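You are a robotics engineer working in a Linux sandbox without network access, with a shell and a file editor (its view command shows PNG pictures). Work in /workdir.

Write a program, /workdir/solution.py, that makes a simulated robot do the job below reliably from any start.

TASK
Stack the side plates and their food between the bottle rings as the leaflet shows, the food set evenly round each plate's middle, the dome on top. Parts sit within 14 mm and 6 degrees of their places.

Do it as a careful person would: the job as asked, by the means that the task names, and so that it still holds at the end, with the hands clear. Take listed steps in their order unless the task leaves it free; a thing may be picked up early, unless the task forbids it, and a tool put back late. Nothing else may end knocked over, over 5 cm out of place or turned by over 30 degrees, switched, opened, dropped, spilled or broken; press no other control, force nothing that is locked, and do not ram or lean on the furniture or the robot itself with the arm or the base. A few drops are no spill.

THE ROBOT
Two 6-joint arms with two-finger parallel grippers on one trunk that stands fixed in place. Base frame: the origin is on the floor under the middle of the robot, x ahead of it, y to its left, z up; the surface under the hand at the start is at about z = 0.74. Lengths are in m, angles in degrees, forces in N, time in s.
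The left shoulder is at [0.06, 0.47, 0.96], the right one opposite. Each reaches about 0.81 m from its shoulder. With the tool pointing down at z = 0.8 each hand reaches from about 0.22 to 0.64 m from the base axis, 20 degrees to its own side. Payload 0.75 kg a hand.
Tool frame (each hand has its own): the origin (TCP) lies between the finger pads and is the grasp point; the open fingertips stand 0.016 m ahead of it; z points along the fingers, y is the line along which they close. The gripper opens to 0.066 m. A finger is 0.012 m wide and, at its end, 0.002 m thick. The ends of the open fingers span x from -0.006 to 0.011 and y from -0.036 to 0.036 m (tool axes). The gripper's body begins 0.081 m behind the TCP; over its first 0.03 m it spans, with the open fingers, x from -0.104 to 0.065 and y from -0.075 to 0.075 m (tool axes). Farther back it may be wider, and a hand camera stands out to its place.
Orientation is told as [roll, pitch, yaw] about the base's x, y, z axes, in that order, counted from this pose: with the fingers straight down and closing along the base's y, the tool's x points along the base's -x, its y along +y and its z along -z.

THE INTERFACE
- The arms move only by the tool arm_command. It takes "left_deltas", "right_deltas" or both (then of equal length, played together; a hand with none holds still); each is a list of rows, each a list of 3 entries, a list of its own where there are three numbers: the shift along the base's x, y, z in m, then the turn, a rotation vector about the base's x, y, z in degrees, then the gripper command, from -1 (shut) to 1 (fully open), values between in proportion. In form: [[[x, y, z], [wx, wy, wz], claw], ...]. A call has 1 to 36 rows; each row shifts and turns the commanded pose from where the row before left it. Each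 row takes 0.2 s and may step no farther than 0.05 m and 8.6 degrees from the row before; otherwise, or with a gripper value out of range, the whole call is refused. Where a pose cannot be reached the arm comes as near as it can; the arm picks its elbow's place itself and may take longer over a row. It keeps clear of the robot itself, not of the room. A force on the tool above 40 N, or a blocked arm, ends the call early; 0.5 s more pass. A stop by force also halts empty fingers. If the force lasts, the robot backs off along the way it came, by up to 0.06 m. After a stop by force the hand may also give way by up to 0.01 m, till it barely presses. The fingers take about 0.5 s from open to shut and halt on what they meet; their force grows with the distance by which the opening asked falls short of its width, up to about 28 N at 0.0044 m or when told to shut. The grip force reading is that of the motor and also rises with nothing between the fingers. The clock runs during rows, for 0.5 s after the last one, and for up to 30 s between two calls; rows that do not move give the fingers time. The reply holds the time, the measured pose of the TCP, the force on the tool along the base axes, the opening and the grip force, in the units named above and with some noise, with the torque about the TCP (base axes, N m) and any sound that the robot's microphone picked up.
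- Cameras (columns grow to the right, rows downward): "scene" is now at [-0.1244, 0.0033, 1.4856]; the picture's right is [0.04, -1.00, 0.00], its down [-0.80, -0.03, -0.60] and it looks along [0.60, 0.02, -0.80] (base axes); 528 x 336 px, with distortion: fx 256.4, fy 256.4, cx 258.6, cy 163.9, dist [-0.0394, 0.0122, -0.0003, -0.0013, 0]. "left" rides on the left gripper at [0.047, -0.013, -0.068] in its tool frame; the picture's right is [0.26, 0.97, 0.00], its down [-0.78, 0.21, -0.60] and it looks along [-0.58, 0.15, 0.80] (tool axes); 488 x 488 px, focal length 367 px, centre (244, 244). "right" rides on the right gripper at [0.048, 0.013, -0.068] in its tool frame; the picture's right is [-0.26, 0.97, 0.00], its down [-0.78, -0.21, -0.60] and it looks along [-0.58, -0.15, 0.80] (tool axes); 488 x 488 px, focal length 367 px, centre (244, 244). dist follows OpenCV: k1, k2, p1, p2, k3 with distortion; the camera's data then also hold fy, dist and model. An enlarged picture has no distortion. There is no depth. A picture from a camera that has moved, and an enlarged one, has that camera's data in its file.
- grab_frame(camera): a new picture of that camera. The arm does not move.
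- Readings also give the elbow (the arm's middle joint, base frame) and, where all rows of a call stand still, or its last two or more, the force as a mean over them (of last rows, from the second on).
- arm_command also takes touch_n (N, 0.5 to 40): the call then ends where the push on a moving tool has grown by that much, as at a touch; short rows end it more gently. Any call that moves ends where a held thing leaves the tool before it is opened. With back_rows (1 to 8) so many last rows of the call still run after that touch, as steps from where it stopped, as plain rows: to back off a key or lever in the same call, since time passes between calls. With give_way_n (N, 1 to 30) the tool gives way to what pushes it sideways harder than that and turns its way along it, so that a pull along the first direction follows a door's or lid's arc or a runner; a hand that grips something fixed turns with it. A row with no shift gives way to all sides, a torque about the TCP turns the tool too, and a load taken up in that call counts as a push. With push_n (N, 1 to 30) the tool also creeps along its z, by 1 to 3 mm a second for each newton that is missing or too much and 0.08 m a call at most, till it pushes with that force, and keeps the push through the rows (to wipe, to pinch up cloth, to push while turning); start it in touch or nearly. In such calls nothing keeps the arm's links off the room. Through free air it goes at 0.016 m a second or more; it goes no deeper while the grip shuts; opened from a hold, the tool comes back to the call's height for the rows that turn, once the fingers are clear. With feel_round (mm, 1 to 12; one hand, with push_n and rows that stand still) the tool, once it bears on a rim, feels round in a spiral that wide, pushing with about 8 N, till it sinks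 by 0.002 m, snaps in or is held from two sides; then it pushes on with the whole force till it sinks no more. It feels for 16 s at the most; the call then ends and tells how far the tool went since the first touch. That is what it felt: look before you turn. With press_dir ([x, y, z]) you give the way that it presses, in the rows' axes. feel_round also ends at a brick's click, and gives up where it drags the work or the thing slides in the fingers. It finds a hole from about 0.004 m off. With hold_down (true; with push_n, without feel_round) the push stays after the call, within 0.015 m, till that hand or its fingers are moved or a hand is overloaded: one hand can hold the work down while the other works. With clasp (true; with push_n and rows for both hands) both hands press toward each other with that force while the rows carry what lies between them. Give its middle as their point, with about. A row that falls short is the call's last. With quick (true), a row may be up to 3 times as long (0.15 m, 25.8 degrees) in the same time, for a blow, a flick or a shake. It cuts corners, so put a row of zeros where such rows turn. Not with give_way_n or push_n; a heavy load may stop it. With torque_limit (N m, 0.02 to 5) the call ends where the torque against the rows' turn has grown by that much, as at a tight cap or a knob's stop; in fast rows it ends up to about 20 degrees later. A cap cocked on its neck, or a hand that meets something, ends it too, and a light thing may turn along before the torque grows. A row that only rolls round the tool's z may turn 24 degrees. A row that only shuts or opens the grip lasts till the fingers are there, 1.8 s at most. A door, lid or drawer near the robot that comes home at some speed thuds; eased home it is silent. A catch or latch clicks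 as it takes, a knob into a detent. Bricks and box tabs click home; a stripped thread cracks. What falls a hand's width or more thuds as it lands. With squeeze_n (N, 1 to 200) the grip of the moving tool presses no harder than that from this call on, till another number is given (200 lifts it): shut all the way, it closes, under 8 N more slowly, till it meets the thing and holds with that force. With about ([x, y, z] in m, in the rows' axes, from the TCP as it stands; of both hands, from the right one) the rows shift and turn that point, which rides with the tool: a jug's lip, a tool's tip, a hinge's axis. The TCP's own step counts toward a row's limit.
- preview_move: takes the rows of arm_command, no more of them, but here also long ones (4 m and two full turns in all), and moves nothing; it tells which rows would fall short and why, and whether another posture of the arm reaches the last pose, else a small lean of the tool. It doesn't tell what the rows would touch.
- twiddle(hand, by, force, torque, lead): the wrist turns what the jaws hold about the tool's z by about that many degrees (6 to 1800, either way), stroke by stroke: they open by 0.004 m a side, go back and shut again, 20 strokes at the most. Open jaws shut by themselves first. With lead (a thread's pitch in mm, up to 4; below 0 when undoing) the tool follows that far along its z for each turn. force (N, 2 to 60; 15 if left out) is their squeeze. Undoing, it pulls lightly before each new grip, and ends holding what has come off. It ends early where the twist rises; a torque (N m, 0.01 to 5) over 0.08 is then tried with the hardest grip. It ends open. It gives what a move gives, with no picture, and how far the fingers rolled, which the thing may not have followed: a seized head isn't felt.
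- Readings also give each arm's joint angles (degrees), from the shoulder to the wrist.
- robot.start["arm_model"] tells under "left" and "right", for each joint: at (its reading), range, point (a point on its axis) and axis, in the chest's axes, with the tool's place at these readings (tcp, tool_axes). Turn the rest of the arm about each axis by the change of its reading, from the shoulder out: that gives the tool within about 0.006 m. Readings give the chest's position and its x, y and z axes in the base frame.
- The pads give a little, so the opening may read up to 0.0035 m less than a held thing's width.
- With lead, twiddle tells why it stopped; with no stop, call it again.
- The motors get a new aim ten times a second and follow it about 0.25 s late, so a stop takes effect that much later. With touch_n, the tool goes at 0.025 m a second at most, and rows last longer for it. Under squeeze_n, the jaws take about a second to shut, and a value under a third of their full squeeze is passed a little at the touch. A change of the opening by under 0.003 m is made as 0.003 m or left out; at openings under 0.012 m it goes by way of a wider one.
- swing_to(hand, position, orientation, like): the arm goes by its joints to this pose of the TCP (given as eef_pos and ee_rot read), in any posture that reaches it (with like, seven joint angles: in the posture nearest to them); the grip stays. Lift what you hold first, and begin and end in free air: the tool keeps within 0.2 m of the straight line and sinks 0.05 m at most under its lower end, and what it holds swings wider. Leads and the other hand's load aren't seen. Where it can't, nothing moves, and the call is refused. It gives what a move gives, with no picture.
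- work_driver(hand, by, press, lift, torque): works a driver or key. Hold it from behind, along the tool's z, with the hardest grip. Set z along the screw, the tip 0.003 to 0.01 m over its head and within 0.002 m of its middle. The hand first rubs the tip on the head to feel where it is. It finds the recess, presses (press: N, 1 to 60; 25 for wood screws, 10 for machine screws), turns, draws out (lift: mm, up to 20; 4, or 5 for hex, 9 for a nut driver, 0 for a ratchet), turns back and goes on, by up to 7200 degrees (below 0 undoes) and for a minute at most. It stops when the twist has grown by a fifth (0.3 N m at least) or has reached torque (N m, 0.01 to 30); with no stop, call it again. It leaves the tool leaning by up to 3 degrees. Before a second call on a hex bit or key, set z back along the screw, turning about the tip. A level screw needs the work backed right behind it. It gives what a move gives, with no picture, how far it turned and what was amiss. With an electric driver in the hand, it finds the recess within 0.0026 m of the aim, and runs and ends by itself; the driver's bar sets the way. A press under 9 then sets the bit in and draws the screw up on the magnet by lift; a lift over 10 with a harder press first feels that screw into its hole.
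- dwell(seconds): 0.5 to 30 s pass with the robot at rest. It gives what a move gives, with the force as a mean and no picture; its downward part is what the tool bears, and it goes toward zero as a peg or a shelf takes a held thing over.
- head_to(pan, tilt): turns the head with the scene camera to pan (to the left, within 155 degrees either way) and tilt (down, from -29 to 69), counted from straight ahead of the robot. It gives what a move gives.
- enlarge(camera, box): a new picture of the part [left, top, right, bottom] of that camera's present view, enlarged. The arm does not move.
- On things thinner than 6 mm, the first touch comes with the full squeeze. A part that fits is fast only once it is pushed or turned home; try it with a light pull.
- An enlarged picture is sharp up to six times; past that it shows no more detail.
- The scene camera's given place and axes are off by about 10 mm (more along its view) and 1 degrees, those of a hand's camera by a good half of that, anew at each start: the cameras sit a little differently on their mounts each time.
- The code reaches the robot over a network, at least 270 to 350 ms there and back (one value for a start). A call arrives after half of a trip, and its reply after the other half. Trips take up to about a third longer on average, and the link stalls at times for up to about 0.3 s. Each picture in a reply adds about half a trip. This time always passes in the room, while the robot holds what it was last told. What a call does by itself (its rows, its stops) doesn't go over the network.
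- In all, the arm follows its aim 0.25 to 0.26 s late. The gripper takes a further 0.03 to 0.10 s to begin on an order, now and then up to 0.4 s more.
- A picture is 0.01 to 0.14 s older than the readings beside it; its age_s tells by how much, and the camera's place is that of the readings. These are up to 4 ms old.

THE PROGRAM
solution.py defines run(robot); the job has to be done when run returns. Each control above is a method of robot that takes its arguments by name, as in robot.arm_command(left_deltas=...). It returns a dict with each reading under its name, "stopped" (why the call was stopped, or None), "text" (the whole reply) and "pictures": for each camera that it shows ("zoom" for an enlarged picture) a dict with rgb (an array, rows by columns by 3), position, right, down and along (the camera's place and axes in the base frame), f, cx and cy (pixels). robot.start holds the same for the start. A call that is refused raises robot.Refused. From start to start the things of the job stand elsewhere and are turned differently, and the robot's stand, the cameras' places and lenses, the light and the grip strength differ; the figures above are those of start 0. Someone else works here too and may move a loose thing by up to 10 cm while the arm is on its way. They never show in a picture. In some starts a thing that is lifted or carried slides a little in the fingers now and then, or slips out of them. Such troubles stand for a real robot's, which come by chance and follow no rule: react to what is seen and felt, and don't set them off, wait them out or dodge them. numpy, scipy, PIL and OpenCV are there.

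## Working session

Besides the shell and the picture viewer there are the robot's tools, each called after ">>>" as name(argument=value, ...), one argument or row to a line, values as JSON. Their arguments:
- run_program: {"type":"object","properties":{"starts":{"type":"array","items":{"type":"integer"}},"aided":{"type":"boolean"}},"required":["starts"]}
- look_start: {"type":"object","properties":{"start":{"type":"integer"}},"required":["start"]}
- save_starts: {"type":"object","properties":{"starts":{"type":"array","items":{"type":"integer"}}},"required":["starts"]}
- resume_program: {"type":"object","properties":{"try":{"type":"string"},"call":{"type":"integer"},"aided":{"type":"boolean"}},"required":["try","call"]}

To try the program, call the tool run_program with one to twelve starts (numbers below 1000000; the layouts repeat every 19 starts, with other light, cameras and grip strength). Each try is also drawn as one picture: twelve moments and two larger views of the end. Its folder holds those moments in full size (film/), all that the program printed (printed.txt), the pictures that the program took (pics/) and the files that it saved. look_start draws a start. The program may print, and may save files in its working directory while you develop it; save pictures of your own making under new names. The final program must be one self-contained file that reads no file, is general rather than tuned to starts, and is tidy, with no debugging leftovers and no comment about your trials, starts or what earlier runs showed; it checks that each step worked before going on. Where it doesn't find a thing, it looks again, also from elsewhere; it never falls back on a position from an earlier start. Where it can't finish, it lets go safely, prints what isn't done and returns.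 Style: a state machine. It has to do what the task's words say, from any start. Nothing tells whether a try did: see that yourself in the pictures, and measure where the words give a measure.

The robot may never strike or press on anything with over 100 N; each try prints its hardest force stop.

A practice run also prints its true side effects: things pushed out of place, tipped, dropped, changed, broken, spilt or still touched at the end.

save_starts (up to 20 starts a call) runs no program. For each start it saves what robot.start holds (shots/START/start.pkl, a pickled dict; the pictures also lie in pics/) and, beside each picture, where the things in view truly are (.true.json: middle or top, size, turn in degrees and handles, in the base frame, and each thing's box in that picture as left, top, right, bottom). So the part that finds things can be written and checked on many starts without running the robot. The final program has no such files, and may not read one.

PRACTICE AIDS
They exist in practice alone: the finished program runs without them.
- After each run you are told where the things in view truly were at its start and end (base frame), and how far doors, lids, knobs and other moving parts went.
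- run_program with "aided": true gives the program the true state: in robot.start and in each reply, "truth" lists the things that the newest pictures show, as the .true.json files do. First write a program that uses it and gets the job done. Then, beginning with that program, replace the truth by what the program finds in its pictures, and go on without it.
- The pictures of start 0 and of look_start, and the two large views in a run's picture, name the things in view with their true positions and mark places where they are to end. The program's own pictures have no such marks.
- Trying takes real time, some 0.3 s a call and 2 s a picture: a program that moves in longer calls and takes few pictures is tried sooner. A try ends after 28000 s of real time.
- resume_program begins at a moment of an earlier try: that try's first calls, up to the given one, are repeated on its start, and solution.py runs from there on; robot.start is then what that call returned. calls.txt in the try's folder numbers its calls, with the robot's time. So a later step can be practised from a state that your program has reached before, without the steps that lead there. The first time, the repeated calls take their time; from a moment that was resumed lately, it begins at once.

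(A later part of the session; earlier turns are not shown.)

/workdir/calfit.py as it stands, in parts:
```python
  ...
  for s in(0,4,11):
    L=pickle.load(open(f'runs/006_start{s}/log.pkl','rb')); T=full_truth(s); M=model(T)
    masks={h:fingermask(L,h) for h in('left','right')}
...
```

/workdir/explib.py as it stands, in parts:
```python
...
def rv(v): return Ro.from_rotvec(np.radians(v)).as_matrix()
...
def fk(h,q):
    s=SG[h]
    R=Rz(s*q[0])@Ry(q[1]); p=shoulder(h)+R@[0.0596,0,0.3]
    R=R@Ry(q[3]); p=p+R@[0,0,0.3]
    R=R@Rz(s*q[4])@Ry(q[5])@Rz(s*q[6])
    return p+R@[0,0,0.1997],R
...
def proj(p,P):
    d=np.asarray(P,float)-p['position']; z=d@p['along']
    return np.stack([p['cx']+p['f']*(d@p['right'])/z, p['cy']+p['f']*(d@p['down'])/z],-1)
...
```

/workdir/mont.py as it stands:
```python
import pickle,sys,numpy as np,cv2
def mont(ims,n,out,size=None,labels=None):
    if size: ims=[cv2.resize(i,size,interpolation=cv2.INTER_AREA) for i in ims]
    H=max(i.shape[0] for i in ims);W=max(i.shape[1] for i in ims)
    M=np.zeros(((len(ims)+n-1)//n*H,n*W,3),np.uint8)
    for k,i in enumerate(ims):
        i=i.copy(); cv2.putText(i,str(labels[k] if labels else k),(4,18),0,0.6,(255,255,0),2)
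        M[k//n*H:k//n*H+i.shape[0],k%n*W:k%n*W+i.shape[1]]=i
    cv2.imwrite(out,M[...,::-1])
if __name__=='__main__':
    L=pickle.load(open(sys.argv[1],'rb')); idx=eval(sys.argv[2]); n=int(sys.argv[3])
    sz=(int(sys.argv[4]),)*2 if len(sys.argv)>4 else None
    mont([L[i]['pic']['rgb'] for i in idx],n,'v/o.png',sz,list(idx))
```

View /workdir/v/o.png

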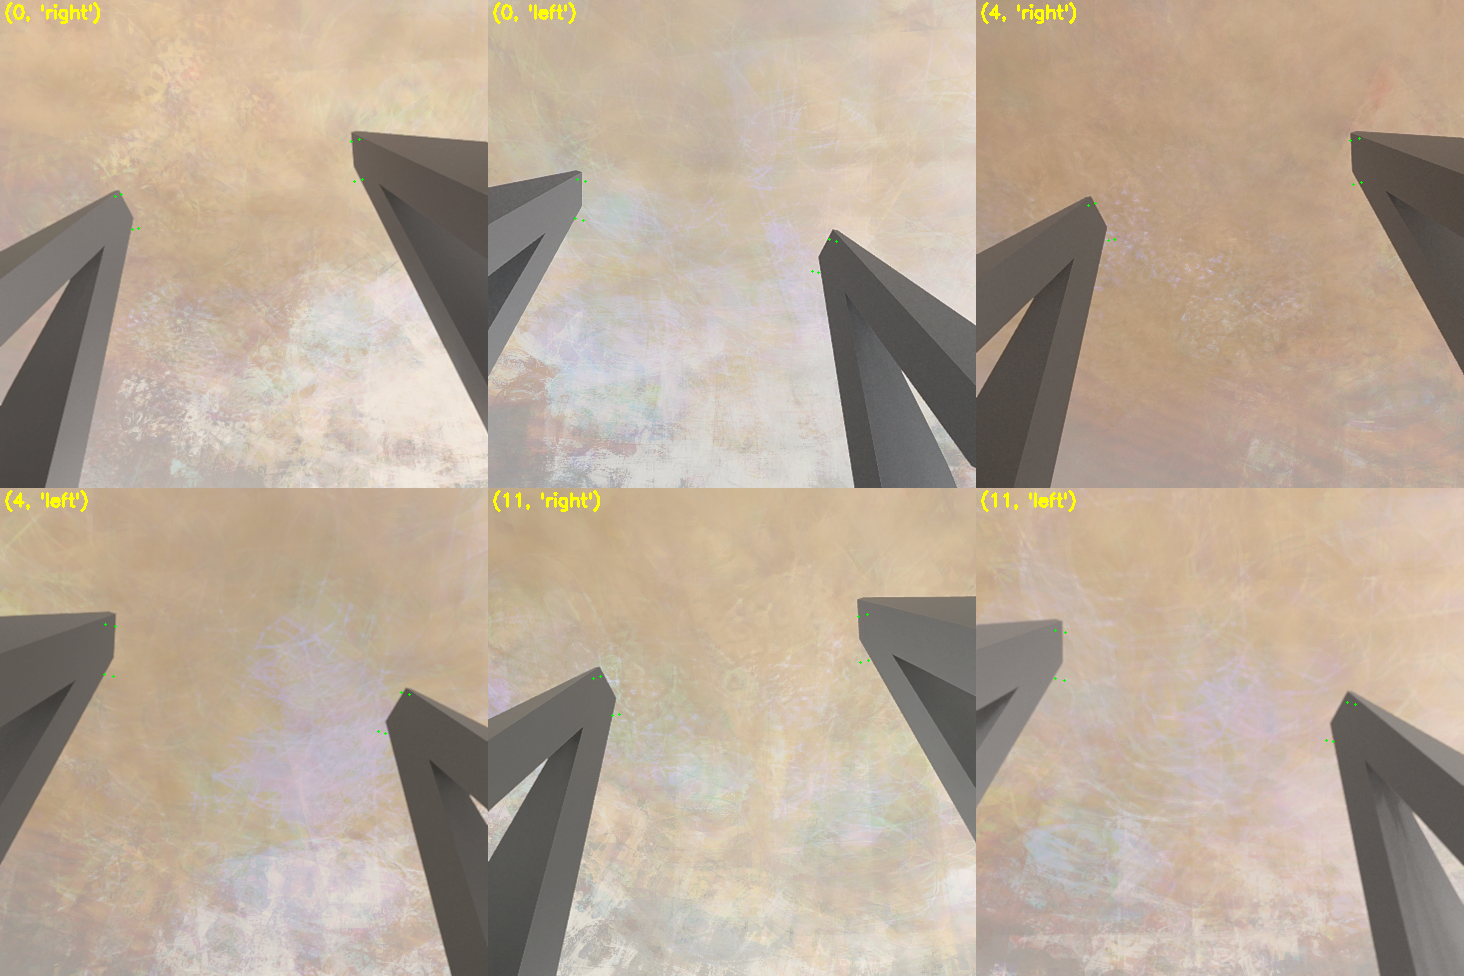

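```bash
cd /workdir && cat > fing.py <<'E'
import pickle,numpy as np,cv2
from explib import *
from scipy.optimize import least_squares
from mont import mont
F=pickle.load(open('v/fing.pkl','rb')); keys=list(F); data=[]
for k in keys:
    im,c,w=F[k]; g=cv2.GaussianBlur(im[...,0].astype(np.float32),(0,0),.7)
    n,lab,st,_=cv2.connectedComponentsWithStats((g<(135 if k[0] else 155)).astype(np.uint8)); 
    for j in np.argsort(-st[1:,4])[:2]+1:
        m=(lab==j).astype(np.uint8); h=cv2.convexHull(np.argwhere(m)[:,::-1].astype(np.int32)); mm=np.zeros_like(m); cv2.fillConvexPoly(mm,h,1)
        cs=max(cv2.findContours(mm,cv2.RETR_EXTERNAL,cv2.CHAIN_APPROX_NONE)[0],key=len)[:,0]+.5
        cs=cs[(cs.min(1)>4)&(cs.max(1)<484)][::4]; sy=1 if cs[:,0].mean()>244 else -1
        top=cs[:,1].min(); cs=cs[cs[:,1]<top+230]
        data.append((keys.index(k),sy,cs))
def verts(m,sy):
    xa,xb,yi,zt,th,xa2,yi2,xb2,yo2=m
    return np.array([[xa2,yi2,-40],[xa,yi,zt],[xb,yi,zt],[xb,yi+th,zt],[xb2,yo2,-20]])*[1,sy,1]/1000
def cam(c,d):
    c=dict(c); R=rv(d[3:]); c['position']=c['position']+d[:3]/1000
    for a in('right','down','along'): c[a]=R@c[a]
    return c
def res(x):
    r=[]
    for i,sy,cs in data:
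        u=proj(cam(F[keys[i]][1],x[9+6*i:15+6*i]),verts(x[:9],sy)); D=[]
        for a,b in zip(u[:-1],u[1:]):
            t=np.clip((cs-a)@(b-a)/((b-a)@(b-a)),0,1); e=cs-a-t[:,None]*(b-a); D.append(np.linalg.norm(e,axis=1)*np.sign(e@[(b-a)[1],-(b-a)[0]])*sy)
        D=np.array(D); r.append((D[np.abs(D).argmin(0),np.arange(len(cs))]-0*.5)*.5)
    return np.r_[np.concatenate(r),(x[9:].reshape(-1,6)/[1.5,1.5,1.5,.25,.25,.7]).ravel(),(x[4]-1.5)/.5]
s=least_squares(res,np.r_[4,-7,33,16,1.5,25,33,-15,45,np.zeros(36)],loss='soft_l1')
print(s.x[:9].round(1),s.cost); print(s.x[9:].reshape(-1,6).round(2))
ims=[]
for i,k in enumerate(keys):
    im=F[k][0].copy()
    for sy in(-1,1): cv2.polylines(im,[((proj(cam(F[k][1],s.x[9+6*i:15+6*i]),verts(s.x[:9],sy))-.5)*16).astype(np.int32)],False,(0,255,0),1,cv2.LINE_AA,4)
    ims.append(im); print(F[k][2])
mont(ims,3,'v/o.png')
E
python3 fing.py
```

```text
[  1.   -9.9  40.4  44.9  -0.6  23.4  58.2 -29.5  43.9] 660.3636790077989
[[ 0.66  3.01  7.65 -0.44  0.3   1.04]
 [-0.   -0.6   7.31  0.08  1.32  0.47]
 [ 0.55  1.79  9.71 -0.3   0.15 -0.26]
 [-0.68 -3.42 12.17  0.45 -0.01 -1.41]
 [-0.88  1.79  8.07 -0.53  0.14  1.21]
 [ 4.35 -2.94 21.33 -2.42 -3.18  0.15]]
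0.0661
0.0661
0.066
0.066
0.066
0.066
```

View /workdir/v/o.png

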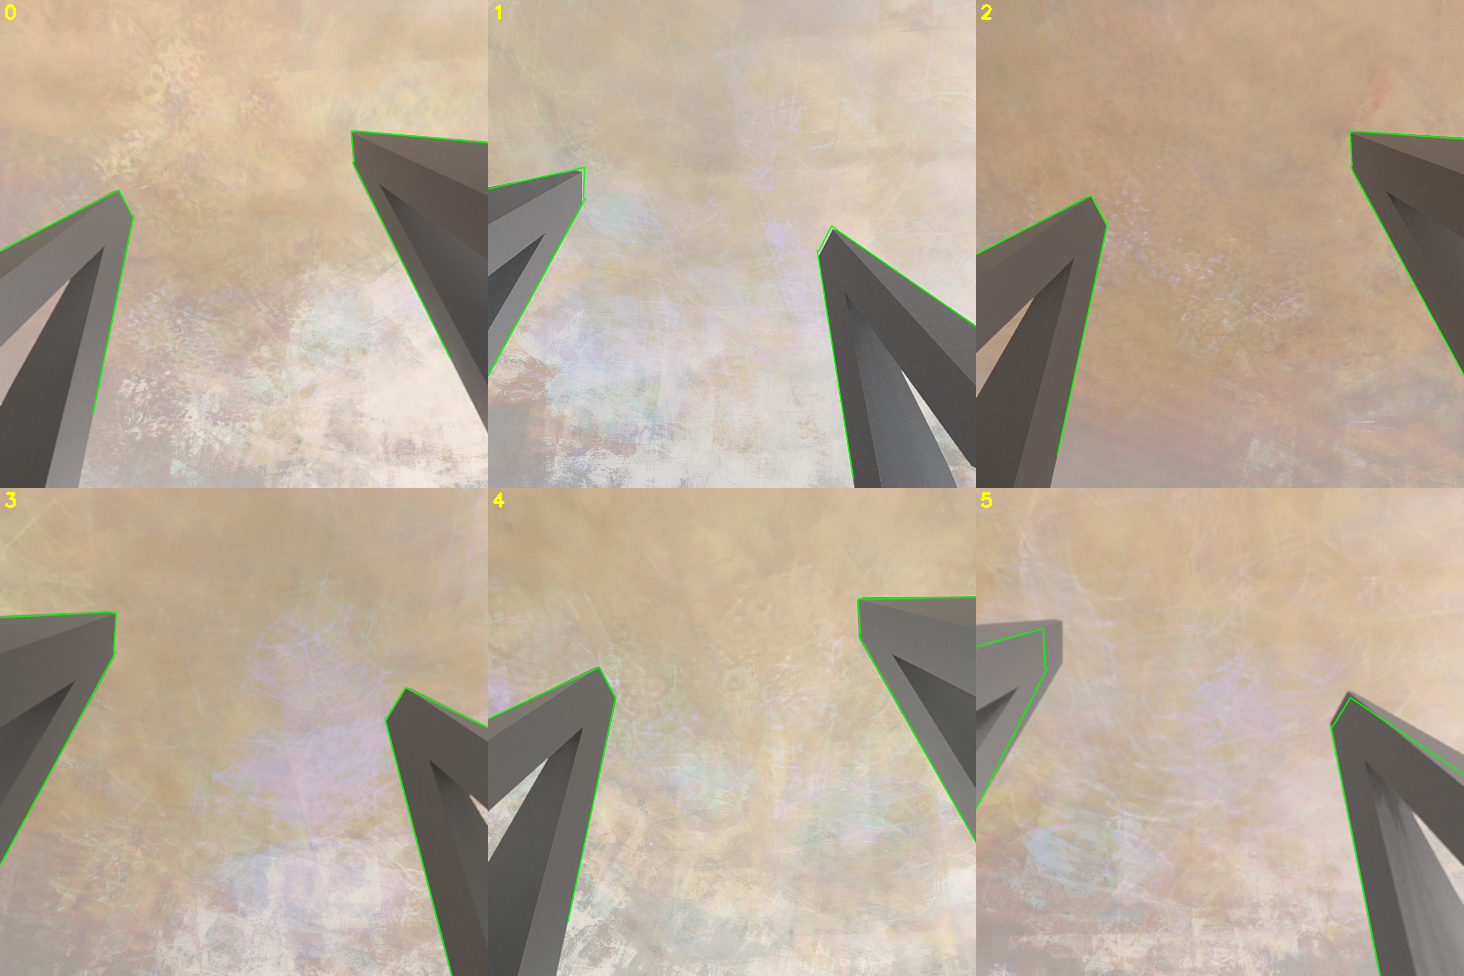

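```bash
mkdir -p /workdir/src && cd /workdir
cat > src/p1_geometry.py <<'E'
"""Builds the leaflet's plate stack: plates, food, bottle rings and the dome.

Things are found by fitting their outlines to the pictures. The same fit calibrates the
cameras and the soft arms. A state machine then moves one part at a time, looking before
each grasp and each release, and checking afterwards where the part has come to rest.
Lengths are in metres, angles in radians, and a pose is a 4 x 4 matrix in the base frame.
"""
import itertools
from dataclasses import dataclass, field

import cv2
import numpy as np
from scipy.ndimage import gaussian_filter1d
from scipy.spatial.transform import Rotation

MM = 1e-3
DEG = np.pi / 180
TABLE_Z = 0.74
X, Y, Z = np.eye(3)
DOWN = np.diag([-1.0, 1.0, -1.0])


# ---------------------------------------------------------------- geometry

def rotation(vector):
    return cv2.Rodrigues(np.asarray(vector, float))[0]


def pose(position=(0, 0, 0), axes=np.eye(3)):
    matrix = np.eye(4)
    matrix[:3, :3] = axes
    matrix[:3, 3] = position
    return matrix


def turn(vector):
    return pose(axes=rotation(vector))


def inverse(frame):
    return np.linalg.inv(frame)


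def apply(frame, points):
    return points @ frame[:3, :3].T + frame[:3, 3]


def nudged(frame, twist):
    """The frame shifted by twist[:3] and turned about its own origin by twist[3:]."""
    return pose(frame[:3, 3] + twist[:3], rotation(twist[3:]) @ frame[:3, :3])


def shifted(frame, shift):
    return pose(shift) @ frame


def twist_between(start, end):
    spin = Rotation.from_matrix(end[:3, :3] @ start[:3, :3].T).as_rotvec()
    return np.r_[end[:3, 3] - start[:3, 3], spin]


def twist_about(point, axes=np.eye(3)):
    """Maps a twist about a point, in the given axes, to one about the base frame's origin."""
    matrix = np.kron(np.eye(2), axes)
    matrix[:3, 3:] = np.cross(point, axes.T).T
    return matrix


def heading(frame):
    return np.arctan2(frame[1, 0], frame[0, 0])


def tilt(frame):
    return np.arccos(np.clip(frame[2, 2], -1, 1))


def wrapped(angle, period=2 * np.pi):
    return (angle + period / 2) % period - period / 2


def unit(vectors):
    return vectors / (np.linalg.norm(vectors, axis=-1, keepdims=True) + 1e-12)


def span(limit, step):
    count = int(limit / step + 1e-6)
    return np.arange(-count, count + 1) * step


def square_grid(limit, step, first=X, second=Y):
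    a, b = np.meshgrid(span(limit, step), span(limit, step))
    return np.outer(a, first) + np.outer(b, second)


def spaced(path, step):
    """Evenly spaced points on a polyline, and the index of the segment that each lies on."""
    run = np.r_[0, np.cumsum(np.linalg.norm(np.diff(path, axis=0), axis=1))]
    at = np.arange(step / 2, run[-1], step)
    points = np.column_stack([np.interp(at, run, axis) for axis in path.T])
    return points, np.searchsorted(run, at) - 1


def rounded_box(half_x, half_y, corner, z):
    """A closed level outline, anticlockwise from above; a circle if all three sizes agree."""
    quarters = []
    for index, (sx, sy) in enumerate([(1, 1), (-1, 1), (-1, -1), (1, -1)]):
        angle = (index + np.linspace(0, 1, 46)) * np.pi / 2
        quarters.append(np.c_[sx * (half_x - corner) + corner * np.cos(angle),
                              sy * (half_y - corner) + corner * np.sin(angle), np.full(46, z)])
    return np.vstack(quarters + [quarters[0][:1]])


def circle(radius, z):
    return rounded_box(radius, radius, radius, z)


def loft(outlines, step):
    """Points on the skin that joins successive outlines with equally many corners."""
    points = []
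    for lower, upper in zip(outlines[:-1], outlines[1:]):
        count = int(np.linalg.norm(upper - lower, axis=1).max() / step) + 2
        points += [spaced(lower + share * (upper - lower), step)[0]
                   for share in np.linspace(0, 1, count)]
    return np.vstack(points)
E
cat > src/p2_robot.py <<'E'


# ---------------------------------------------------------------- the robot's model

UPPER_ARM = np.array([0.0596, 0.0, 0.3])
FOREARM = 0.3
WRIST_TO_TCP = 0.1997
FULL_OPENING = 0.066
JOINT_LOW = np.array([-170, -100, 20, -170, 8, -172]) * DEG
JOINT_HIGH = np.array([170, 67, 165, 170, 122, 172]) * DEG
JOINT_PLAY = np.array([0.35, 0.7, 0.45, 0.15, 0.2, 0.4]) * DEG


def slab(z, x_from, x_to, y_from, y_to):
    corners = [(x_from, y_from), (x_to, y_from), (x_to, y_to), (x_from, y_to), (x_from, y_from)]
    return np.array([(x, y, z) for x, y in corners]) * MM


FINGERTIP = [slab(16, -8, 4, 0, 2), slab(0, -12, 11, 0, 6), slab(-20, -17, 20, 0, 13)]
FINGER_ROOT = [FINGERTIP[-1], slab(-52, -27, 35, 0, 25), slab(-75, -27, 35, 0, 25)]
GRIPPER_BODY = [[slab(-75, -24, 32, -75, 75), slab(-105, -24, 32, -75, 75)],
                [slab(-68, 44, 66, -28, 28), slab(-100, 30, 66, -28, 28)],
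                [slab(-95, -104, -20, -28, 28), slab(-148, -104, -20, -28, 28)],
                [slab(-105, -40, 40, -45, 45), slab(-235, -40, 40, -45, 45)]]


def both_fingers(points, opening):
    outward = points + Y * opening / 2
    return [outward, outward * [1, -1, 1]]


class Head:
    """The scene camera, with the error of the pose that it reports."""

    SPREAD = np.r_[[8 * MM] * 3, [0.8 * DEG] * 3]

    def __init__(self):
        self.offset = np.zeros(6)

    def camera(self, view):
        return nudged(view.told, self.offset)

    def jacobian(self, view):
        return twist_about(view.told[:3, 3])


class Arm:
    """One arm: its kinematics, and the errors between its readings and where it truly is."""

    JOINTS, GIVE, BASE, MOUNT = slice(0, 6), slice(6, 12), slice(12, 18), slice(18, 24)
    SPREAD = np.r_[[1.5 * DEG] * 6, np.array([0.01, 0.1, 0.2, 0.5, 0.3, 0.01]) * DEG,
                   [4 * MM] * 3, [0.5 * DEG] * 3, 5 * MM, 4 * MM, 7 * MM, [0.6 * DEG] * 3]

    def __init__(self, name, side):
        self.name = name
        self.side = side
        self.shoulder = np.array([0.06, 0.47 * side, 0.96])
        self.offset = np.zeros(24)
        self.joints = None
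        self.opening = FULL_OPENING
        self.grip = FULL_OPENING
        self.aim = None
        self.sag = np.zeros(6)

    def chain(self, joints):
        """Points on the joints' axes, those axes, and the tool's pose, as the robot reckons."""
        frame, points, axes = pose(self.shoulder), [], []
        links = [0 * Z, UPPER_ARM, FOREARM * Z, 0 * Z, 0 * Z, WRIST_TO_TCP * Z]
        for angle, axis, link in zip(joints, [Z, Y, Y, Z, Y, Z], links):
            points.append(frame[:3, 3])
            axes.append(frame[:3, :3] @ axis)
            frame = frame @ turn(angle * axis) @ pose(link)
        return np.array(points), np.array(axes), frame

    def reading(self, joints):
        return self.chain(joints)[2]

    def solve(self, tools):
        """Joint angles for one or many tool poses as the robot reckons; NaN out of reach."""
        wrist = tools[..., :3, 3] - WRIST_TO_TCP * tools[..., :3, 2] - self.shoulder
        pan = np.arctan2(wrist[..., 1], wrist[..., 0])
        upper, crook = np.linalg.norm(UPPER_ARM), np.arctan2(UPPER_ARM[0], UPPER_ARM[2])
        cosine = ((wrist ** 2).sum(-1) - upper ** 2 - FOREARM ** 2) / (2 * upper * FOREARM)
        bend = np.arccos(np.where(np.abs(cosine) < 1, cosine, np.nan))
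        lift = (np.arctan2(np.hypot(wrist[..., 0], wrist[..., 1]), wrist[..., 2])
                - np.arctan2(FOREARM * np.sin(bend), upper + FOREARM * np.cos(bend)))
        slope = lift + bend
        ahead = np.stack([np.sin(slope) * np.cos(pan), np.sin(slope) * np.sin(pan),
                          np.cos(slope)], -1)
        aside = np.stack([-np.sin(pan), np.cos(pan), 0 * pan], -1)
        hand = np.stack([np.cross(aside, ahead), aside, ahead], -2) @ tools[..., :3, :3]
        return np.stack([pan, lift - crook, bend + crook,
                         np.arctan2(hand[..., 1, 2], hand[..., 0, 2]),
                         np.arccos(np.clip(hand[..., 2, 2], -1, 1)),
                         np.arctan2(hand[..., 2, 1], -hand[..., 2, 0])], -1)

    def weight_torques(self, joints):
        points, axes, tool = self.chain(joints)
        masses = [(8.0, (points[1] + points[2]) / 2, 1), (9.0, (points[2] + points[3]) / 2, 2),
                  (9.0, apply(tool, np.array([-0.015, 0, -0.11])), 5)]
        return sum((np.cross(centre - points, -weight * Z) * axes).sum(1) * (np.arange(6) <= last)
                   for weight, centre, last in masses)

    def joint_errors(self, joints):
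        return self.offset[self.JOINTS] + self.offset[self.GIVE] * self.weight_torques(joints)

    def base_error(self):
        return nudged(pose(self.shoulder), self.offset[self.BASE]) @ pose(-self.shoulder)

    def tool_at(self, joints):
        """Where the tool truly is at these joint readings."""
        return self.base_error() @ self.reading(joints + self.joint_errors(joints))

    @property
    def tool(self):
        return self.tool_at(self.joints)

    def rough_joints(self, tools):
        return self.solve(inverse(self.base_error()) @ tools) - self.offset[self.JOINTS]

    def joints_for(self, tool):
        """The joint readings at which the tool truly has this pose."""
        joints = self.rough_joints(tool)
        return joints - self.offset[self.GIVE] * self.weight_torques(np.nan_to_num(joints))

    def camera(self, view):
        """The hand camera's true pose; in the tool's frame for a view without joint angles."""
        mounted = nudged(view.told, self.offset[self.MOUNT])
        return mounted if view.joints is None else self.tool_at(view.joints) @ mounted

    def jacobian(self, view):
        columns, tool = np.zeros((6, 24)), np.eye(4)
        if view.joints is not None:
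            points, axes, tool = self.chain(view.joints + self.joint_errors(view.joints))
            screws = np.c_[np.cross(points, axes), axes].T
            columns[:, self.JOINTS] = screws
            columns[:, self.GIVE] = screws * self.weight_torques(view.joints)
            columns[:, self.BASE] = twist_about(self.shoulder)
        columns[:, self.MOUNT] = twist_about(apply(tool, view.told[:3, 3]), tool[:3, :3])
        return columns

    def blocks(self):
        """Convex sets of points that together enclose the arm as it stands."""
        parts = [np.vstack(part) for part in GRIPPER_BODY]
        parts += both_fingers(np.vstack(FINGERTIP + FINGER_ROOT[:2]), self.opening)
        parts += both_fingers(np.vstack(FINGER_ROOT[1:]), self.opening)
        tool = self.tool
        shoulder, elbow, wrist = self.chain(self.joints)[0][1:4]
        cube = np.array(list(itertools.product([-0.04, 0.04], repeat=3)))
        links = [np.vstack([a + cube, b + cube]) for a, b in [(shoulder, elbow), (elbow, wrist)]]
        return [apply(tool, part) for part in parts] + links
E
cat > /tmp/t.py <<'E'
import sys,pickle; sys.path.insert(0,'/workdir')
exec(open('src/p1_geometry.py').read()+open('src/p2_robot.py').read())
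import explib
a=Arm('left',1); q=np.array([50,20,70,30,60,-40])*DEG
print(a.reading(q)); print(explib.fk('left',np.array([-50,20,0,70,-30,60,40]))); print(a.solve(a.reading(q))/DEG, a.solve(np.array([a.reading(q)]*2))/DEG)
E
python3 /tmp/t.py
```

```text
[[-0.1467 -0.9891 -0.0103  0.3527]
 [-0.7429  0.1033  0.6614  0.9534]
 [-0.6531  0.1047 -0.75    1.0717]
 [ 0.      0.      0.      1.    ]]
(array([0.3527, 0.9534, 1.0717]), array([[-0.1467, -0.9891, -0.0103],
       [-0.7429,  0.1033,  0.6614],
       [-0.6531,  0.1047, -0.75  ]]))
[ 50.  20.  70.  30.  60. -40.] [[ 50.  20.  70.  30.  60. -40.]
 [ 50.  20.  70.  30.  60. -40.]]
```

```bash
cd /workdir && cat > src/p3_shapes.py <<'E'


# ---------------------------------------------------------------- the things' shapes

@dataclass
class Rim:
    """A curve that shows as an edge; `facing` hides the points whose side is turned away."""
    cue: str
    points: np.ndarray
    tangents: np.ndarray
    facing: np.ndarray = None


def rim(cue, path, step=6 * MM, inside=None):
    points, segments = spaced(path, step)
    facing = None if inside is None else unit(points - inside)
    return Rim(cue, points, unit(np.diff(path, axis=0))[segments], facing)


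@dataclass(eq=False)
class Shape:
    """What is known of a kind of thing, in a frame at its middle with z up when it rests."""
    name: str
    skin: np.ndarray
    symmetry: int
    rims: list = field(default_factory=list)
    body_cue: str = None
    body: np.ndarray = None

    def __post_init__(self):
        self.rest = -self.skin[:, 2].min()
        self.radius = np.hypot(self.skin[:, 0], self.skin[:, 1]).max()


PLATE_FLOOR = 0.006
BOARD_HEIGHT = 0.010


def bottle_outline(z, scale=1.0):
    return rounded_box(0.0643 * scale, 0.0643 * scale, 0.035 * scale, z)


def plate_shape(name):
    profile = [(0.001, -0.004), (0.082, -0.004), (0.092, 0.010), (0.0955, 0.010), (0.084, -0.010)]
    skin = loft([circle(r, z) for r, z in profile], 2 * MM)
    return Shape(name, skin, 0, [rim('cool', circle(0.0955, 0.0095))])


def ring_shape():
    skin = loft([bottle_outline(-0.03), bottle_outline(0.03)], 2 * MM)
    return Shape('bottle ring', skin, 4, [rim('line', bottle_outline(z)) for z in (-0.029, 0.029)])


def dome_shape():
    outlines = [bottle_outline(-0.052), bottle_outline(-0.018), bottle_outline(0.006, 0.8),
                circle(0.0205, 0.032), circle(0.0205, 0.052), circle(0.001, 0.052)]
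    rims = [rim('line', bottle_outline(-0.051)), rim('cool', circle(0.0205, 0.0515), 4 * MM)]
    return Shape('dome', loft(outlines, 2 * MM), 4, rims)


def board_shape():
    outlines = [rounded_box(0.13, 0.0625, 0.002, z) for z in (-0.005, 0.005)]
    skin = loft(outlines + [rounded_box(0.069, 0.0015, 0.001, 0.005)], 2 * MM)
    return Shape('board', skin, 2, [rim('pale', outlines[1], 8 * MM)])


def apple_shape(p=(27.5, 30.0, -16.0, 62.0, 2.2, 3.0)):
    half, radius, axis_y, sector, power, cut = p
    angle = np.linspace(0.12, np.pi - 0.12, 25)
    along = half * np.sign(np.cos(angle)) * np.abs(np.cos(angle)) ** (2 / power)
    out = cut + (radius - cut) * np.sin(angle) ** (2 / power)
    arcs = [np.c_[along, axis_y + out * np.cos(a), out * np.sin(a) - 13.5] * MM
            for a in np.linspace(0, sector * DEG, 9)]
    body = np.vstack(arcs)
    skin = loft([arcs[0] * [1, 0, 1] + Y * (axis_y + cut) * MM] + arcs[::-1] , 1.5 * MM)
    crease = rim('yellow', arcs[-1][::-1], 3 * MM, inside=np.array([0, axis_y, -13.5]) * MM)
    return Shape('apple piece', skin, 1, [crease], 'yellow', body)


def brownie_shape():
    outlines = [rounded_box(0.0225 - inset, 0.017 - inset, 0.002, z)[::9]
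                for inset, z in [(0.001, -0.013), (0, -0.0115), (0, 0.0115), (0.001, 0.013)]]
    lid = outlines[-1] * [0.3, 0.02, 1]
    return Shape('brownie', loft(outlines + [lid], 1.5 * MM), 2, [], 'dark', np.vstack(outlines))


PEPPER_STATIONS = [(-30, 2, 2), (-27, 6, 5), (-15, 10, 8), (0, 13, 10), (15, 14, 11), (24, 13, 10),
                   (29, 8, 6)]


def pepper_shape(stations=PEPPER_STATIONS):
    angle = np.linspace(0, 2 * np.pi, 25)
    hoops = [np.c_[np.full(25, x), wide * np.cos(angle), high * np.sin(angle)] * MM
             for x, wide, high in stations]
    return Shape('pepper', loft(hoops, 1.5 * MM), 1, [], 'red', np.vstack(hoops))


def finger_shape(p=(3.0, -8.0, 33.0, 16.0, 25.0, 33.0, -17.0, 46.0)):
    xa, xb, yi, zt, xa2, yi2, xb2, yo2 = p
    edge = np.array([[xa2, yi2, -40], [xa, yi, zt], [xb, yi, zt], [xb, yi + 1.0, zt],
                     [xb2, yo2, -20]]) * MM
    paths = [edge[::-1], edge * [1, -1, 1]]
    return Shape('open fingers', edge, 1, [rim('dark', path, 2 * MM) for path in paths])


NAVY, BLUE, PATTERNED = PLATES = [plate_shape(colour + ' plate')
                                  for colour in ('navy', 'pale blue', 'patterned')]
APPLE, BROWNIE, PEPPER = FOOD = [apple_shape(), brownie_shape(), pepper_shape()]
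RING, DOME, BOARD, FINGERS = ring_shape(), dome_shape(), board_shape(), finger_shape()


class Thing:
    """A thing and its believed pose, kept as a first guess and a fitted offset from it."""

    def __init__(self, shape, frame):
        self.shape = shape
        self.pose = frame

    @property
    def pose(self):
        return nudged(self.guess, self.offset)

    @pose.setter
    def pose(self, frame):
        self.guess, self.offset = frame, np.zeros(6)

    @property
    def centre(self):
        return self.guess[:3, 3] + self.offset[:3]

    def skin(self):
        return apply(self.pose, self.shape.skin)

    def jacobian(self, view):
        return twist_about(self.centre)
E
cat > src/p4_vision.py <<'E'


# ---------------------------------------------------------------- fitting outlines to pictures

# Each cue turns colour into a value that is high on the thing, with the least edge that counts.
CUES = {
    'cool': (lambda r, g, b: b - r, 3.5),
    'line': (lambda r, g, b: np.minimum(np.minimum(r, g), b), 3.0),
    'pale': (lambda r, g, b: 300 * g / (r + 10) + 0.2 * g, 2.0),
    'yellow': (lambda r, g, b: 100 * (g - b) / (g + b + 20), 2.5),
    'dark': (lambda r, g, b: -60 * np.log(g + 10), 3.5),
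    'red': (lambda r, g, b: 100 * (r - g) / (r + g + 20), 3.0),
}
RIM_WIDTH = 0.9 * MM


class View:
    """A picture with the camera that took it. `offset` is this picture's own small error."""

    def __init__(self, picture, rig, joints=None):
        self.rgb = np.ascontiguousarray(picture['rgb'], np.float32)
        self.focal = picture['f']
        self.middle = np.array([picture['cx'], picture['cy']]) - 0.5
        axes = np.column_stack([picture['right'], picture['down'], picture['along']])
        self.told = pose(picture['position'], Rotation.from_matrix(axes).as_matrix())
        self.rig = rig
        self.joints = joints
        if joints is not None:
            self.told = inverse(rig.reading(joints)) @ self.told
        self.offset = np.zeros(6)
        self.clear = np.ones(self.rgb.shape[:2], np.uint8)
        self.cache = {}
        self.refresh()

    def refresh(self):
        self.camera = nudged(self.rig.camera(self), self.offset)

    def jacobian(self, view):
        return twist_about(self.camera[:3, 3])

    def depth(self, points):
        return (points - self.camera[:3, 3]) @ self.camera[:3, 2]

    def project(self, points):
        local = (points - self.camera[:3, 3]) @ self.camera[:3, :3]
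        return self.middle + self.focal * local[..., :2] / np.maximum(local[..., 2:], 0.01)

    def on_level(self, pixels, z):
        """Where the rays through these pixels meet the level plane at height z."""
        rays = np.c_[(pixels - self.middle) / self.focal, np.ones(len(pixels))]
        rays = rays @ self.camera[:3, :3].T
        return self.camera[:3, 3] + rays * (z - self.camera[2, 3]) / rays[:, 2:]

    def sees(self, points):
        return (sample(self.clear, self.project(points), 0) > 0) & (self.depth(points) > 0.02)

    def cover(self, mask, points, value, margin):
        """Paints the outline of a convex set of points, grown by `margin` pixels."""
        points = points[self.depth(points) > 0.008]
        if len(points) > 2:
            hull = cv2.convexHull(np.clip(self.project(points), -9e3, 9e3).astype(np.int32))
            cv2.fillConvexPoly(mask, hull, value)
            cv2.polylines(mask, [hull], True, value, 2 * margin + 1)

    def cue(self, name):
        return CUES[name][0](*np.moveaxis(self.rgb, 2, 0))

    def features(self, name, blur):
        """Slopes of a cue, or curvatures for thin lines, in units of its least edge."""
        blur = max(1.0, round(blur * 2) / 2)
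        if (name, blur) not in self.cache:
            image = cv2.GaussianBlur(self.cue(name), (0, 0), blur) / CUES[name][1]
            if name == 'line':
                orders, gain = [(2, 0), (1, 1), (0, 2)], -blur ** 2 / 4
            else:
                orders, gain = [(1, 0), (0, 1)], np.sqrt(blur) / 8
            self.cache[name, blur] = gain * np.dstack(
                [cv2.Sobel(image, cv2.CV_32F, *order) for order in orders])
        return self.cache[name, blur]


def sample(image, pixels, border=None):
    """The image's values at an array of pixels; `border` is the value outside it."""
    grid = pixels.astype(np.float32).reshape(len(pixels), -1, 2)
    mode = cv2.BORDER_REPLICATE if border is None else cv2.BORDER_CONSTANT
    values = cv2.remap(image, grid, None, cv2.INTER_LINEAR, None, mode, border or 0)
    return values.reshape(pixels.shape[:-1] + image.shape[2:])


def outline(view, shape, frame):
    """The outline in parts: cue, points, and their normals in the picture, toward the thing."""
    parts = []
    for curve in shape.rims:
        points, tangents = apply(frame, curve.points), curve.tangents @ frame[:3, :3].T
        if curve.facing is not None:
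            sight = unit(view.camera[:3, 3] - points)
            shown = (sight * (curve.facing @ frame[:3, :3].T)).sum(1) > 0.15
            points, tangents = points[shown], tangents[shown]
        parts.append((curve.cue, points, tangents))
    if shape.body is not None:
        corners = apply(frame, shape.body)
        order = cv2.convexHull(view.project(corners).astype(np.float32), clockwise=True,
                               returnPoints=False).ravel()
        path = corners[np.r_[order, order[0]]]
        points, segments = spaced(path, 3 * MM)
        parts.append((shape.body_cue, points, unit(np.diff(path, axis=0))[segments]))
    result = []
    for cue, points, tangents in parts:
        if len(points):
            along = unit(view.project(points + tangents * 1e-4) - view.project(points))
            result.append((cue, points, along[:, ::-1] * [1, -1]))
    return result


def across(features, normals):
    """The features' response across an outline; the first axis runs over its points."""
    nx, ny = normals.T
    weights = normals if features.shape[-1] == 2 else np.c_[nx * nx, 2 * nx * ny, ny * ny]
    return np.einsum('psk,pk->ps', features, weights.astype(np.float32))


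class Edges:
    """The picture's edge strength along the normals of a thing's outline in one view."""

    def __init__(self, view, thing, blur):
        self.total = self.count = 0
        strengths, slopes, widths = [], [], []
        zoom = view.focal / max(view.depth(thing.centre), 0.06)
        self.width = max(1.5, blur * zoom)
        self.steps = span(2.5 * self.width + 2, 0.7).astype(np.float32)
        for cue, points, normals in outline(view, thing.shape, thing.pose):
            self.total += len(points)
            seen = view.sees(points)
            if not seen.any():
                continue
            points, normals = points[seen], normals[seen]
            pixels = view.project(points)
            track = pixels[:, None] + self.steps[:, None] * normals[:, None]
            features = view.features(cue, RIM_WIDTH * zoom if cue == 'line' else 0.3 * MM * zoom)
            strength = across(sample(features, track), normals) * sample(view.clear, track, 0)
            strengths.append(np.clip(strength, 0, 7))
            local = np.c_[normals * view.focal, -((pixels - view.middle) * normals).sum(1)]
            push = local @ view.camera[:3, :3].T / view.depth(points)[:, None]
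            slopes.append(np.c_[push, np.cross(points, push)])
        if strengths:
            self.strength, self.slope = np.vstack(strengths), np.vstack(slopes)
            self.count = len(self.slope)

    def match(self, twist):
        """For each point, how surely an edge lies near it after this twist, and where."""
        gap = (self.steps - (self.slope @ twist)[:, None]) / self.width
        weight = self.strength ** 2 * np.exp(-0.5 * gap ** 2)
        peak = weight.max(1)
        trust = peak / (peak + 1) * np.exp(-0.25 * gap[np.arange(self.count), weight.argmax(1)] ** 2)
        return trust, weight @ self.steps / (weight.sum(1) + 1e-9)

    def normal_equations(self, twist):
        trust, shift = self.match(twist)
        weighted = self.slope.T * trust / self.width ** 2
        return weighted @ self.slope, weighted @ shift


def blurs(widest):
    """The shrinking search widths of a fit that starts about this far off."""
    return list(np.geomspace(widest, 0.8 * MM, 2 + int(2 * np.log2(widest / MM)))) + [0.8 * MM]


def adjust(pairs, spreads, widest):
    """Moves things and cameras till the outlines lie on the edges in each (view, thing) pair.

    `spreads` maps whatever may move to how far its offset is expected to stray from zero.
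    """
    ends = np.cumsum([len(spread) for spread in spreads.values()])
    slots = {owner: slice(end - len(spreads[owner]), end) for owner, end in zip(spreads, ends)}
    prior = np.concatenate(list(spreads.values())) ** -2.0
    views = list(dict.fromkeys(view for view, _ in pairs))
    for blur in blurs(widest):
        rigs = {view: view.rig.jacobian(view) for view in views if view.rig in slots}
        terms = []
        for view, thing in pairs:
            edges = Edges(view, thing, blur)
            if edges.count:
                chain = np.zeros((6, len(prior)))
                if thing in slots:
                    chain[:, slots[thing]] = thing.jacobian(view)
                if view in slots:
                    chain[:, slots[view]] = -view.jacobian(view)
                if view in rigs:
                    chain[:, slots[view.rig]] = -rigs[view]
                terms.append((edges, chain))
        pull = -prior * np.concatenate([owner.offset for owner in slots])
        step = np.zeros(len(prior))
        for _ in range(3):
            matrix, vector = np.diag(prior), pull.copy()
            for edges, chain in terms:
                a, b = edges.normal_equations(chain @ step)
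                matrix += chain.T @ a @ chain
                vector += chain.T @ b
            step = np.linalg.solve(matrix, vector)
        for owner, slot in slots.items():
            owner.offset = owner.offset + step[slot]
        for view in views:
            if view in slots or view in rigs:
                view.refresh()


def agreement(views, thing):
    """The share of the visible outline that lies on edges, and the share that is visible."""
    found = count = 0.0
    visible = 0.0
    for view in views:
        edges = Edges(view, thing, 1.0 * MM)
        if edges.count:
            found += edges.match(np.zeros(6))[0].sum()
            count += edges.count
            visible = max(visible, edges.count / edges.total)
    return found / (count + 2), visible


def sweep(view, placed, shifts, step):
    """How well the outlines of these (shape, pose) pairs lie on edges after each shift."""
    score, count = np.zeros(len(shifts), np.float32), 1
    for shape, frame in placed:
        zoom = view.focal / max(view.depth(frame[:3, 3]), 0.06)
        for cue, points, normals in outline(view, shape, frame):
            count += len(points)
            key = cue, round(max(1.0, step * zoom / 2))
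            if (key, 'capped') not in view.cache:
                features = view.features(*key)
                size = np.linalg.norm(features, axis=2, keepdims=True)
                view.cache[key, 'capped'] = features / np.hypot(size, 1.5) * view.clear[..., None]
            for start in range(0, len(shifts), 8000):
                part = slice(start, start + 8000)
                pixels = view.project(points[:, None] + shifts[part])
                score[part] += across(sample(view.cache[key, 'capped'], pixels, 0), normals).sum(0)
    return score / count
E
cat > lib.py <<'E'
"dev loader: the program's parts as one namespace, plus drawing and log helpers"
import glob,pickle,json,os,sys,time
for _f in sorted(glob.glob('/workdir/src/p*.py')): exec(compile(open(_f).read(),_f,'exec'))
from mont import mont
np.set_printoptions(precision=4,suppress=True,linewidth=190)
NAMES={'navy':NAVY,'pale blue':BLUE,'patterned':PATTERNED,'ring':RING,'dome':DOME,'apple':APPLE,'brownie':BROWNIE,'pepper':PEPPER,'board':BOARD}
def shape_of(name):
    for k,v in NAMES.items():
        if k in name: return v
def true_things(truth):
    return [Thing(shape_of(t['name']),pose(t['centre'],rotation(Z*t['yaw']*DEG))) for t in truth if shape_of(t['name'])]
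def full_truth(s):
    T={}
    for c in('scene','left','right'):
        for t in json.load(open(f'/workdir/shots/{s%19}/pics/000_{c}.true.json'))['things']: T[(t['name'],tuple(t['centre']))]=t
    return list(T.values())
def joints_of(arm,read):
    R=Rotation.from_euler('xyz',read[arm.name+'_ee_rot'],degrees=True).as_matrix()@DOWN
    return arm.solve(pose(read[arm.name+'_eef_pos'],R))
def hand_view(arm,l):
    arm.joints=joints_of(arm,l['read']); arm.opening=l['read'][arm.name+'_width']
    v=View(l['pic'],arm,arm.joints)
    for b in arm.blocks()[4:8]: v.cover(v.clear,b,0,12)
    return v
def draw(view,things,k=1,mask=True):
    im=view.rgb.copy()
    if mask: im[view.clear==0]=im[view.clear==0]*.6+[50,0,50]
    im=cv2.resize(im.clip(0,255).astype(np.uint8),None,fx=k,fy=k,interpolation=cv2.INTER_CUBIC)
    for t in things:
        if view.depth(t.centre)<.02: continue
        for cue,P,N in outline(view,t.shape,t.pose):
            for u,n in zip((view.project(P)+.5)*k-.5,N):
                if np.abs(u).max()<5000: cv2.line(im,tuple((u*16).astype(int)),tuple(((u+n*2)*16).astype(int)),(0,255,0),1,cv2.LINE_AA,4)
    return im
E
cat > t_cal4.py <<'E'
from lib import *
def align(view,things):
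    "coarse camera search"
    best=(-1,None); c=view.camera; near=[t for t in things if view.sees(apply(t.pose,t.shape.rims[0].points)).any()]
    shifts=square_grid(.04,.002,c[:3,0],c[:3,1])
    for roll in span(4*DEG,2*DEG):
        for fw in(-.015,0,.015):
            view.offset=np.r_[c[:3,2]*fw,c[:3,2]*roll]; view.refresh()
            s=sweep(view,[(t.shape,t.pose) for t in near],shifts,.003); j=s.argmax()
            if s[j]>best[0]: best=(s[j],view.offset-np.r_[shifts[j],0,0,0])
    view.offset=best[1]; view.refresh()
    adjust([(view,t) for t in near],{view:np.r_[[.03]*3,[.1]*3]},.006)
    return near
if __name__=='__main__':
  out={}
  for s in(0,4,11):
    L=pickle.load(open(f'runs/006_start{s}/log.pkl','rb')); things=[t for t in true_things(full_truth(s)) if t.shape in PLATES+[RING,DOME]]
    for arm in(Arm('left',1),Arm('right',-1)):
        t0=time.time(); views=[hand_view(arm,l) for l in L if l['cam']==arm.name]; pairs=[]
        for v in views[:10]:
            near=align(v,things); pairs+=[(v,t) for t in near]
            print('%.2f'%np.mean([agreement([v],t)[0] for t in near]),end=' ')
        print(time.time()-t0)
        if s==0 and arm.side<0: mont([draw(v,things) for v in views[:10]],5,'v/o.png',(400,400))
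E
python3 t_cal4.py
```

```text
0.89 0.90 0.90 0.92 0.91 0.90 0.68 0.91 0.89 0.91 8.051859855651855
0.83 0.81 0.87 0.80 0.77 0.87 0.75 0.81 0.80 0.92 4.422013521194458
0.89 0.88 0.90 0.90 0.90 0.89 0.87 0.89 0.85 0.84 6.679397821426392
0.78 0.79 0.75 0.84 0.67 0.77 0.77 0.77 0.60 0.64 6.300387144088745
0.80 0.76 0.86 0.90 0.89 0.92 0.92 0.91 0.88 0.88 6.06519341468811
0.78 0.82 0.82 0.85 0.87 0.88 0.88 0.88 0.86 0.88 5.7899329662323
```

View /workdir/v/o.png

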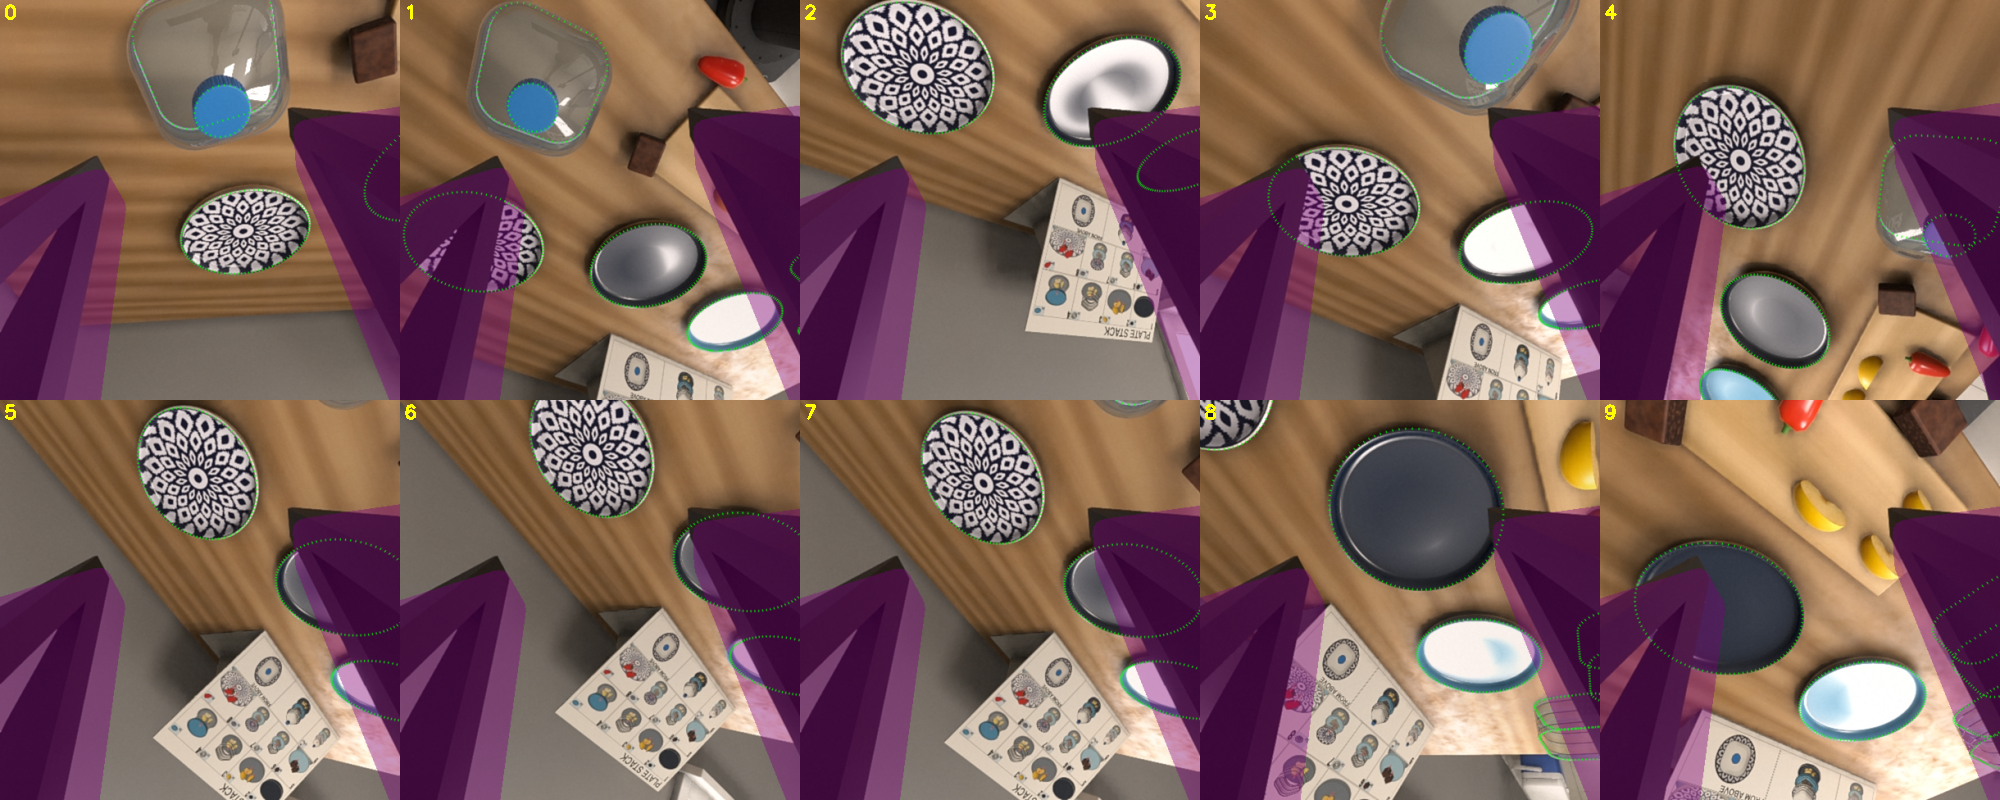

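```bash
cd /workdir && cat > t_shape0.py <<'E'
from t_cal4 import *
VS=np.r_[[.0007]*3,[.1*DEG]*3]
out={}
for s in(0,4,11):
    L=pickle.load(open(f'runs/006_start{s}/log.pkl','rb')); things=[t for t in true_things(full_truth(s)) if t.shape in PLATES+[RING,DOME]]
    for arm in(Arm('left',1),Arm('right',-1)):
        LL=[l for l in L if l['cam']==arm.name]; pairs=[]; views=[]
        for i,l in enumerate(LL):
            v=hand_view(arm,l); near=align(v,things); pairs+=[(v,t) for t in near]; views.append(v)
            v.found=v.camera.copy(); v.cache={}
            for it in range(2):
                A=np.diag(Arm.SPREAD**-2.); b=-arm.offset*Arm.SPREAD**-2.
                for w in views:
                    w.offset=np.zeros(6); w.refresh(); J=np.linalg.solve(twist_about(w.camera[:3,3]),arm.jacobian(w)); W=np.r_[[.003]*3,[.5*DEG]*3]**-2.
                    A+=J.T*W@J; b+=J.T*W@twist_between(w.camera,w.found)
                arm.offset+=np.linalg.solve(A,b)
        for w in views: w.refresh(); w.offset=twist_between(w.camera,w.found); w.refresh()
        adjust(pairs,{arm:Arm.SPREAD,**{v:VS for v in views}},.002)
        o=np.array([v.offset for v in views]); print(s,arm.name,(arm.offset/np.r_[[DEG]*12,[MM]*3,[DEG]*3,[MM]*3,[DEG]*3]).round(1),(o.std(0)/np.r_[[MM]*3,[DEG]*3]).round(2))
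        out[s,arm.name]=(arm.offset,[v.offset for v in views])
pickle.dump(out,open('v/cal2.pkl','wb'))
E
python3 t_shape0.py
```

```text
0 left [-0.3 -0.7  0.3  1.1  0.5 -1.6  0.   0.  -0.1  0.1 -0.1  0.   0.9 -0.8 -2.2  0.2  0.3 -0.   8.3  4.5  0.  -0.   0.1 -0.4] [0.44 0.39 0.46 0.04 0.04 0.04]
0 right [ -0.9   0.7  -0.6   3.1   1.8  -2.2   0.    0.   -0.    0.1   0.1  -0.    2.2  -2.1  -2.    0.2  -0.7  -0.1   0.7   1.9 -11.2  -0.   -0.2  -0.4] [0.29 0.35 0.28 0.04 0.04 0.06]
4 left [-0.7 -0.2  0.3  2.6 -0.4  1.7  0.   0.  -0.1  0.1  0.   0.  -2.2 -2.  -1.3  0.2  0.1 -0.1 -7.3 -1.8  7.9 -0.2 -0.1  0.3] [0.48 0.33 0.53 0.03 0.04 0.06]
4 right [-0.3  0.8 -0.2  0.3 -0.4  0.8  0.  -0.  -0.  -0.3 -0.1 -0.  -3.5 -0.4  0.2 -0.1 -0.3 -0.  -3.  -0.8 -2.   0.1  0.4  0.1] [0.33 0.45 0.43 0.04 0.03 0.05]
11 left [ 0.   1.2 -0.2 -0.1  1.2 -1.1  0.  -0.   0.   0.3  0.1  0.   3.7  2.1  3.8 -0.1 -0.6  0.  -3.3  4.2  8.6 -0.1 -0.4 -0.2] [0.35 0.39 0.5  0.05 0.05 0.05]
11 right [ 0.3  0.2  0.8 -0.7 -1.2 -2.7  0.   0.  -0.   0.1  0.1  0.  -1.4  0.8  2.4 -0.1 -0.5  0.  -4.9 -1.3 -3.2 -0.1 -0.2 -0.4] [0.4  0.32 0.44 0.03 0.05 0.05]
```

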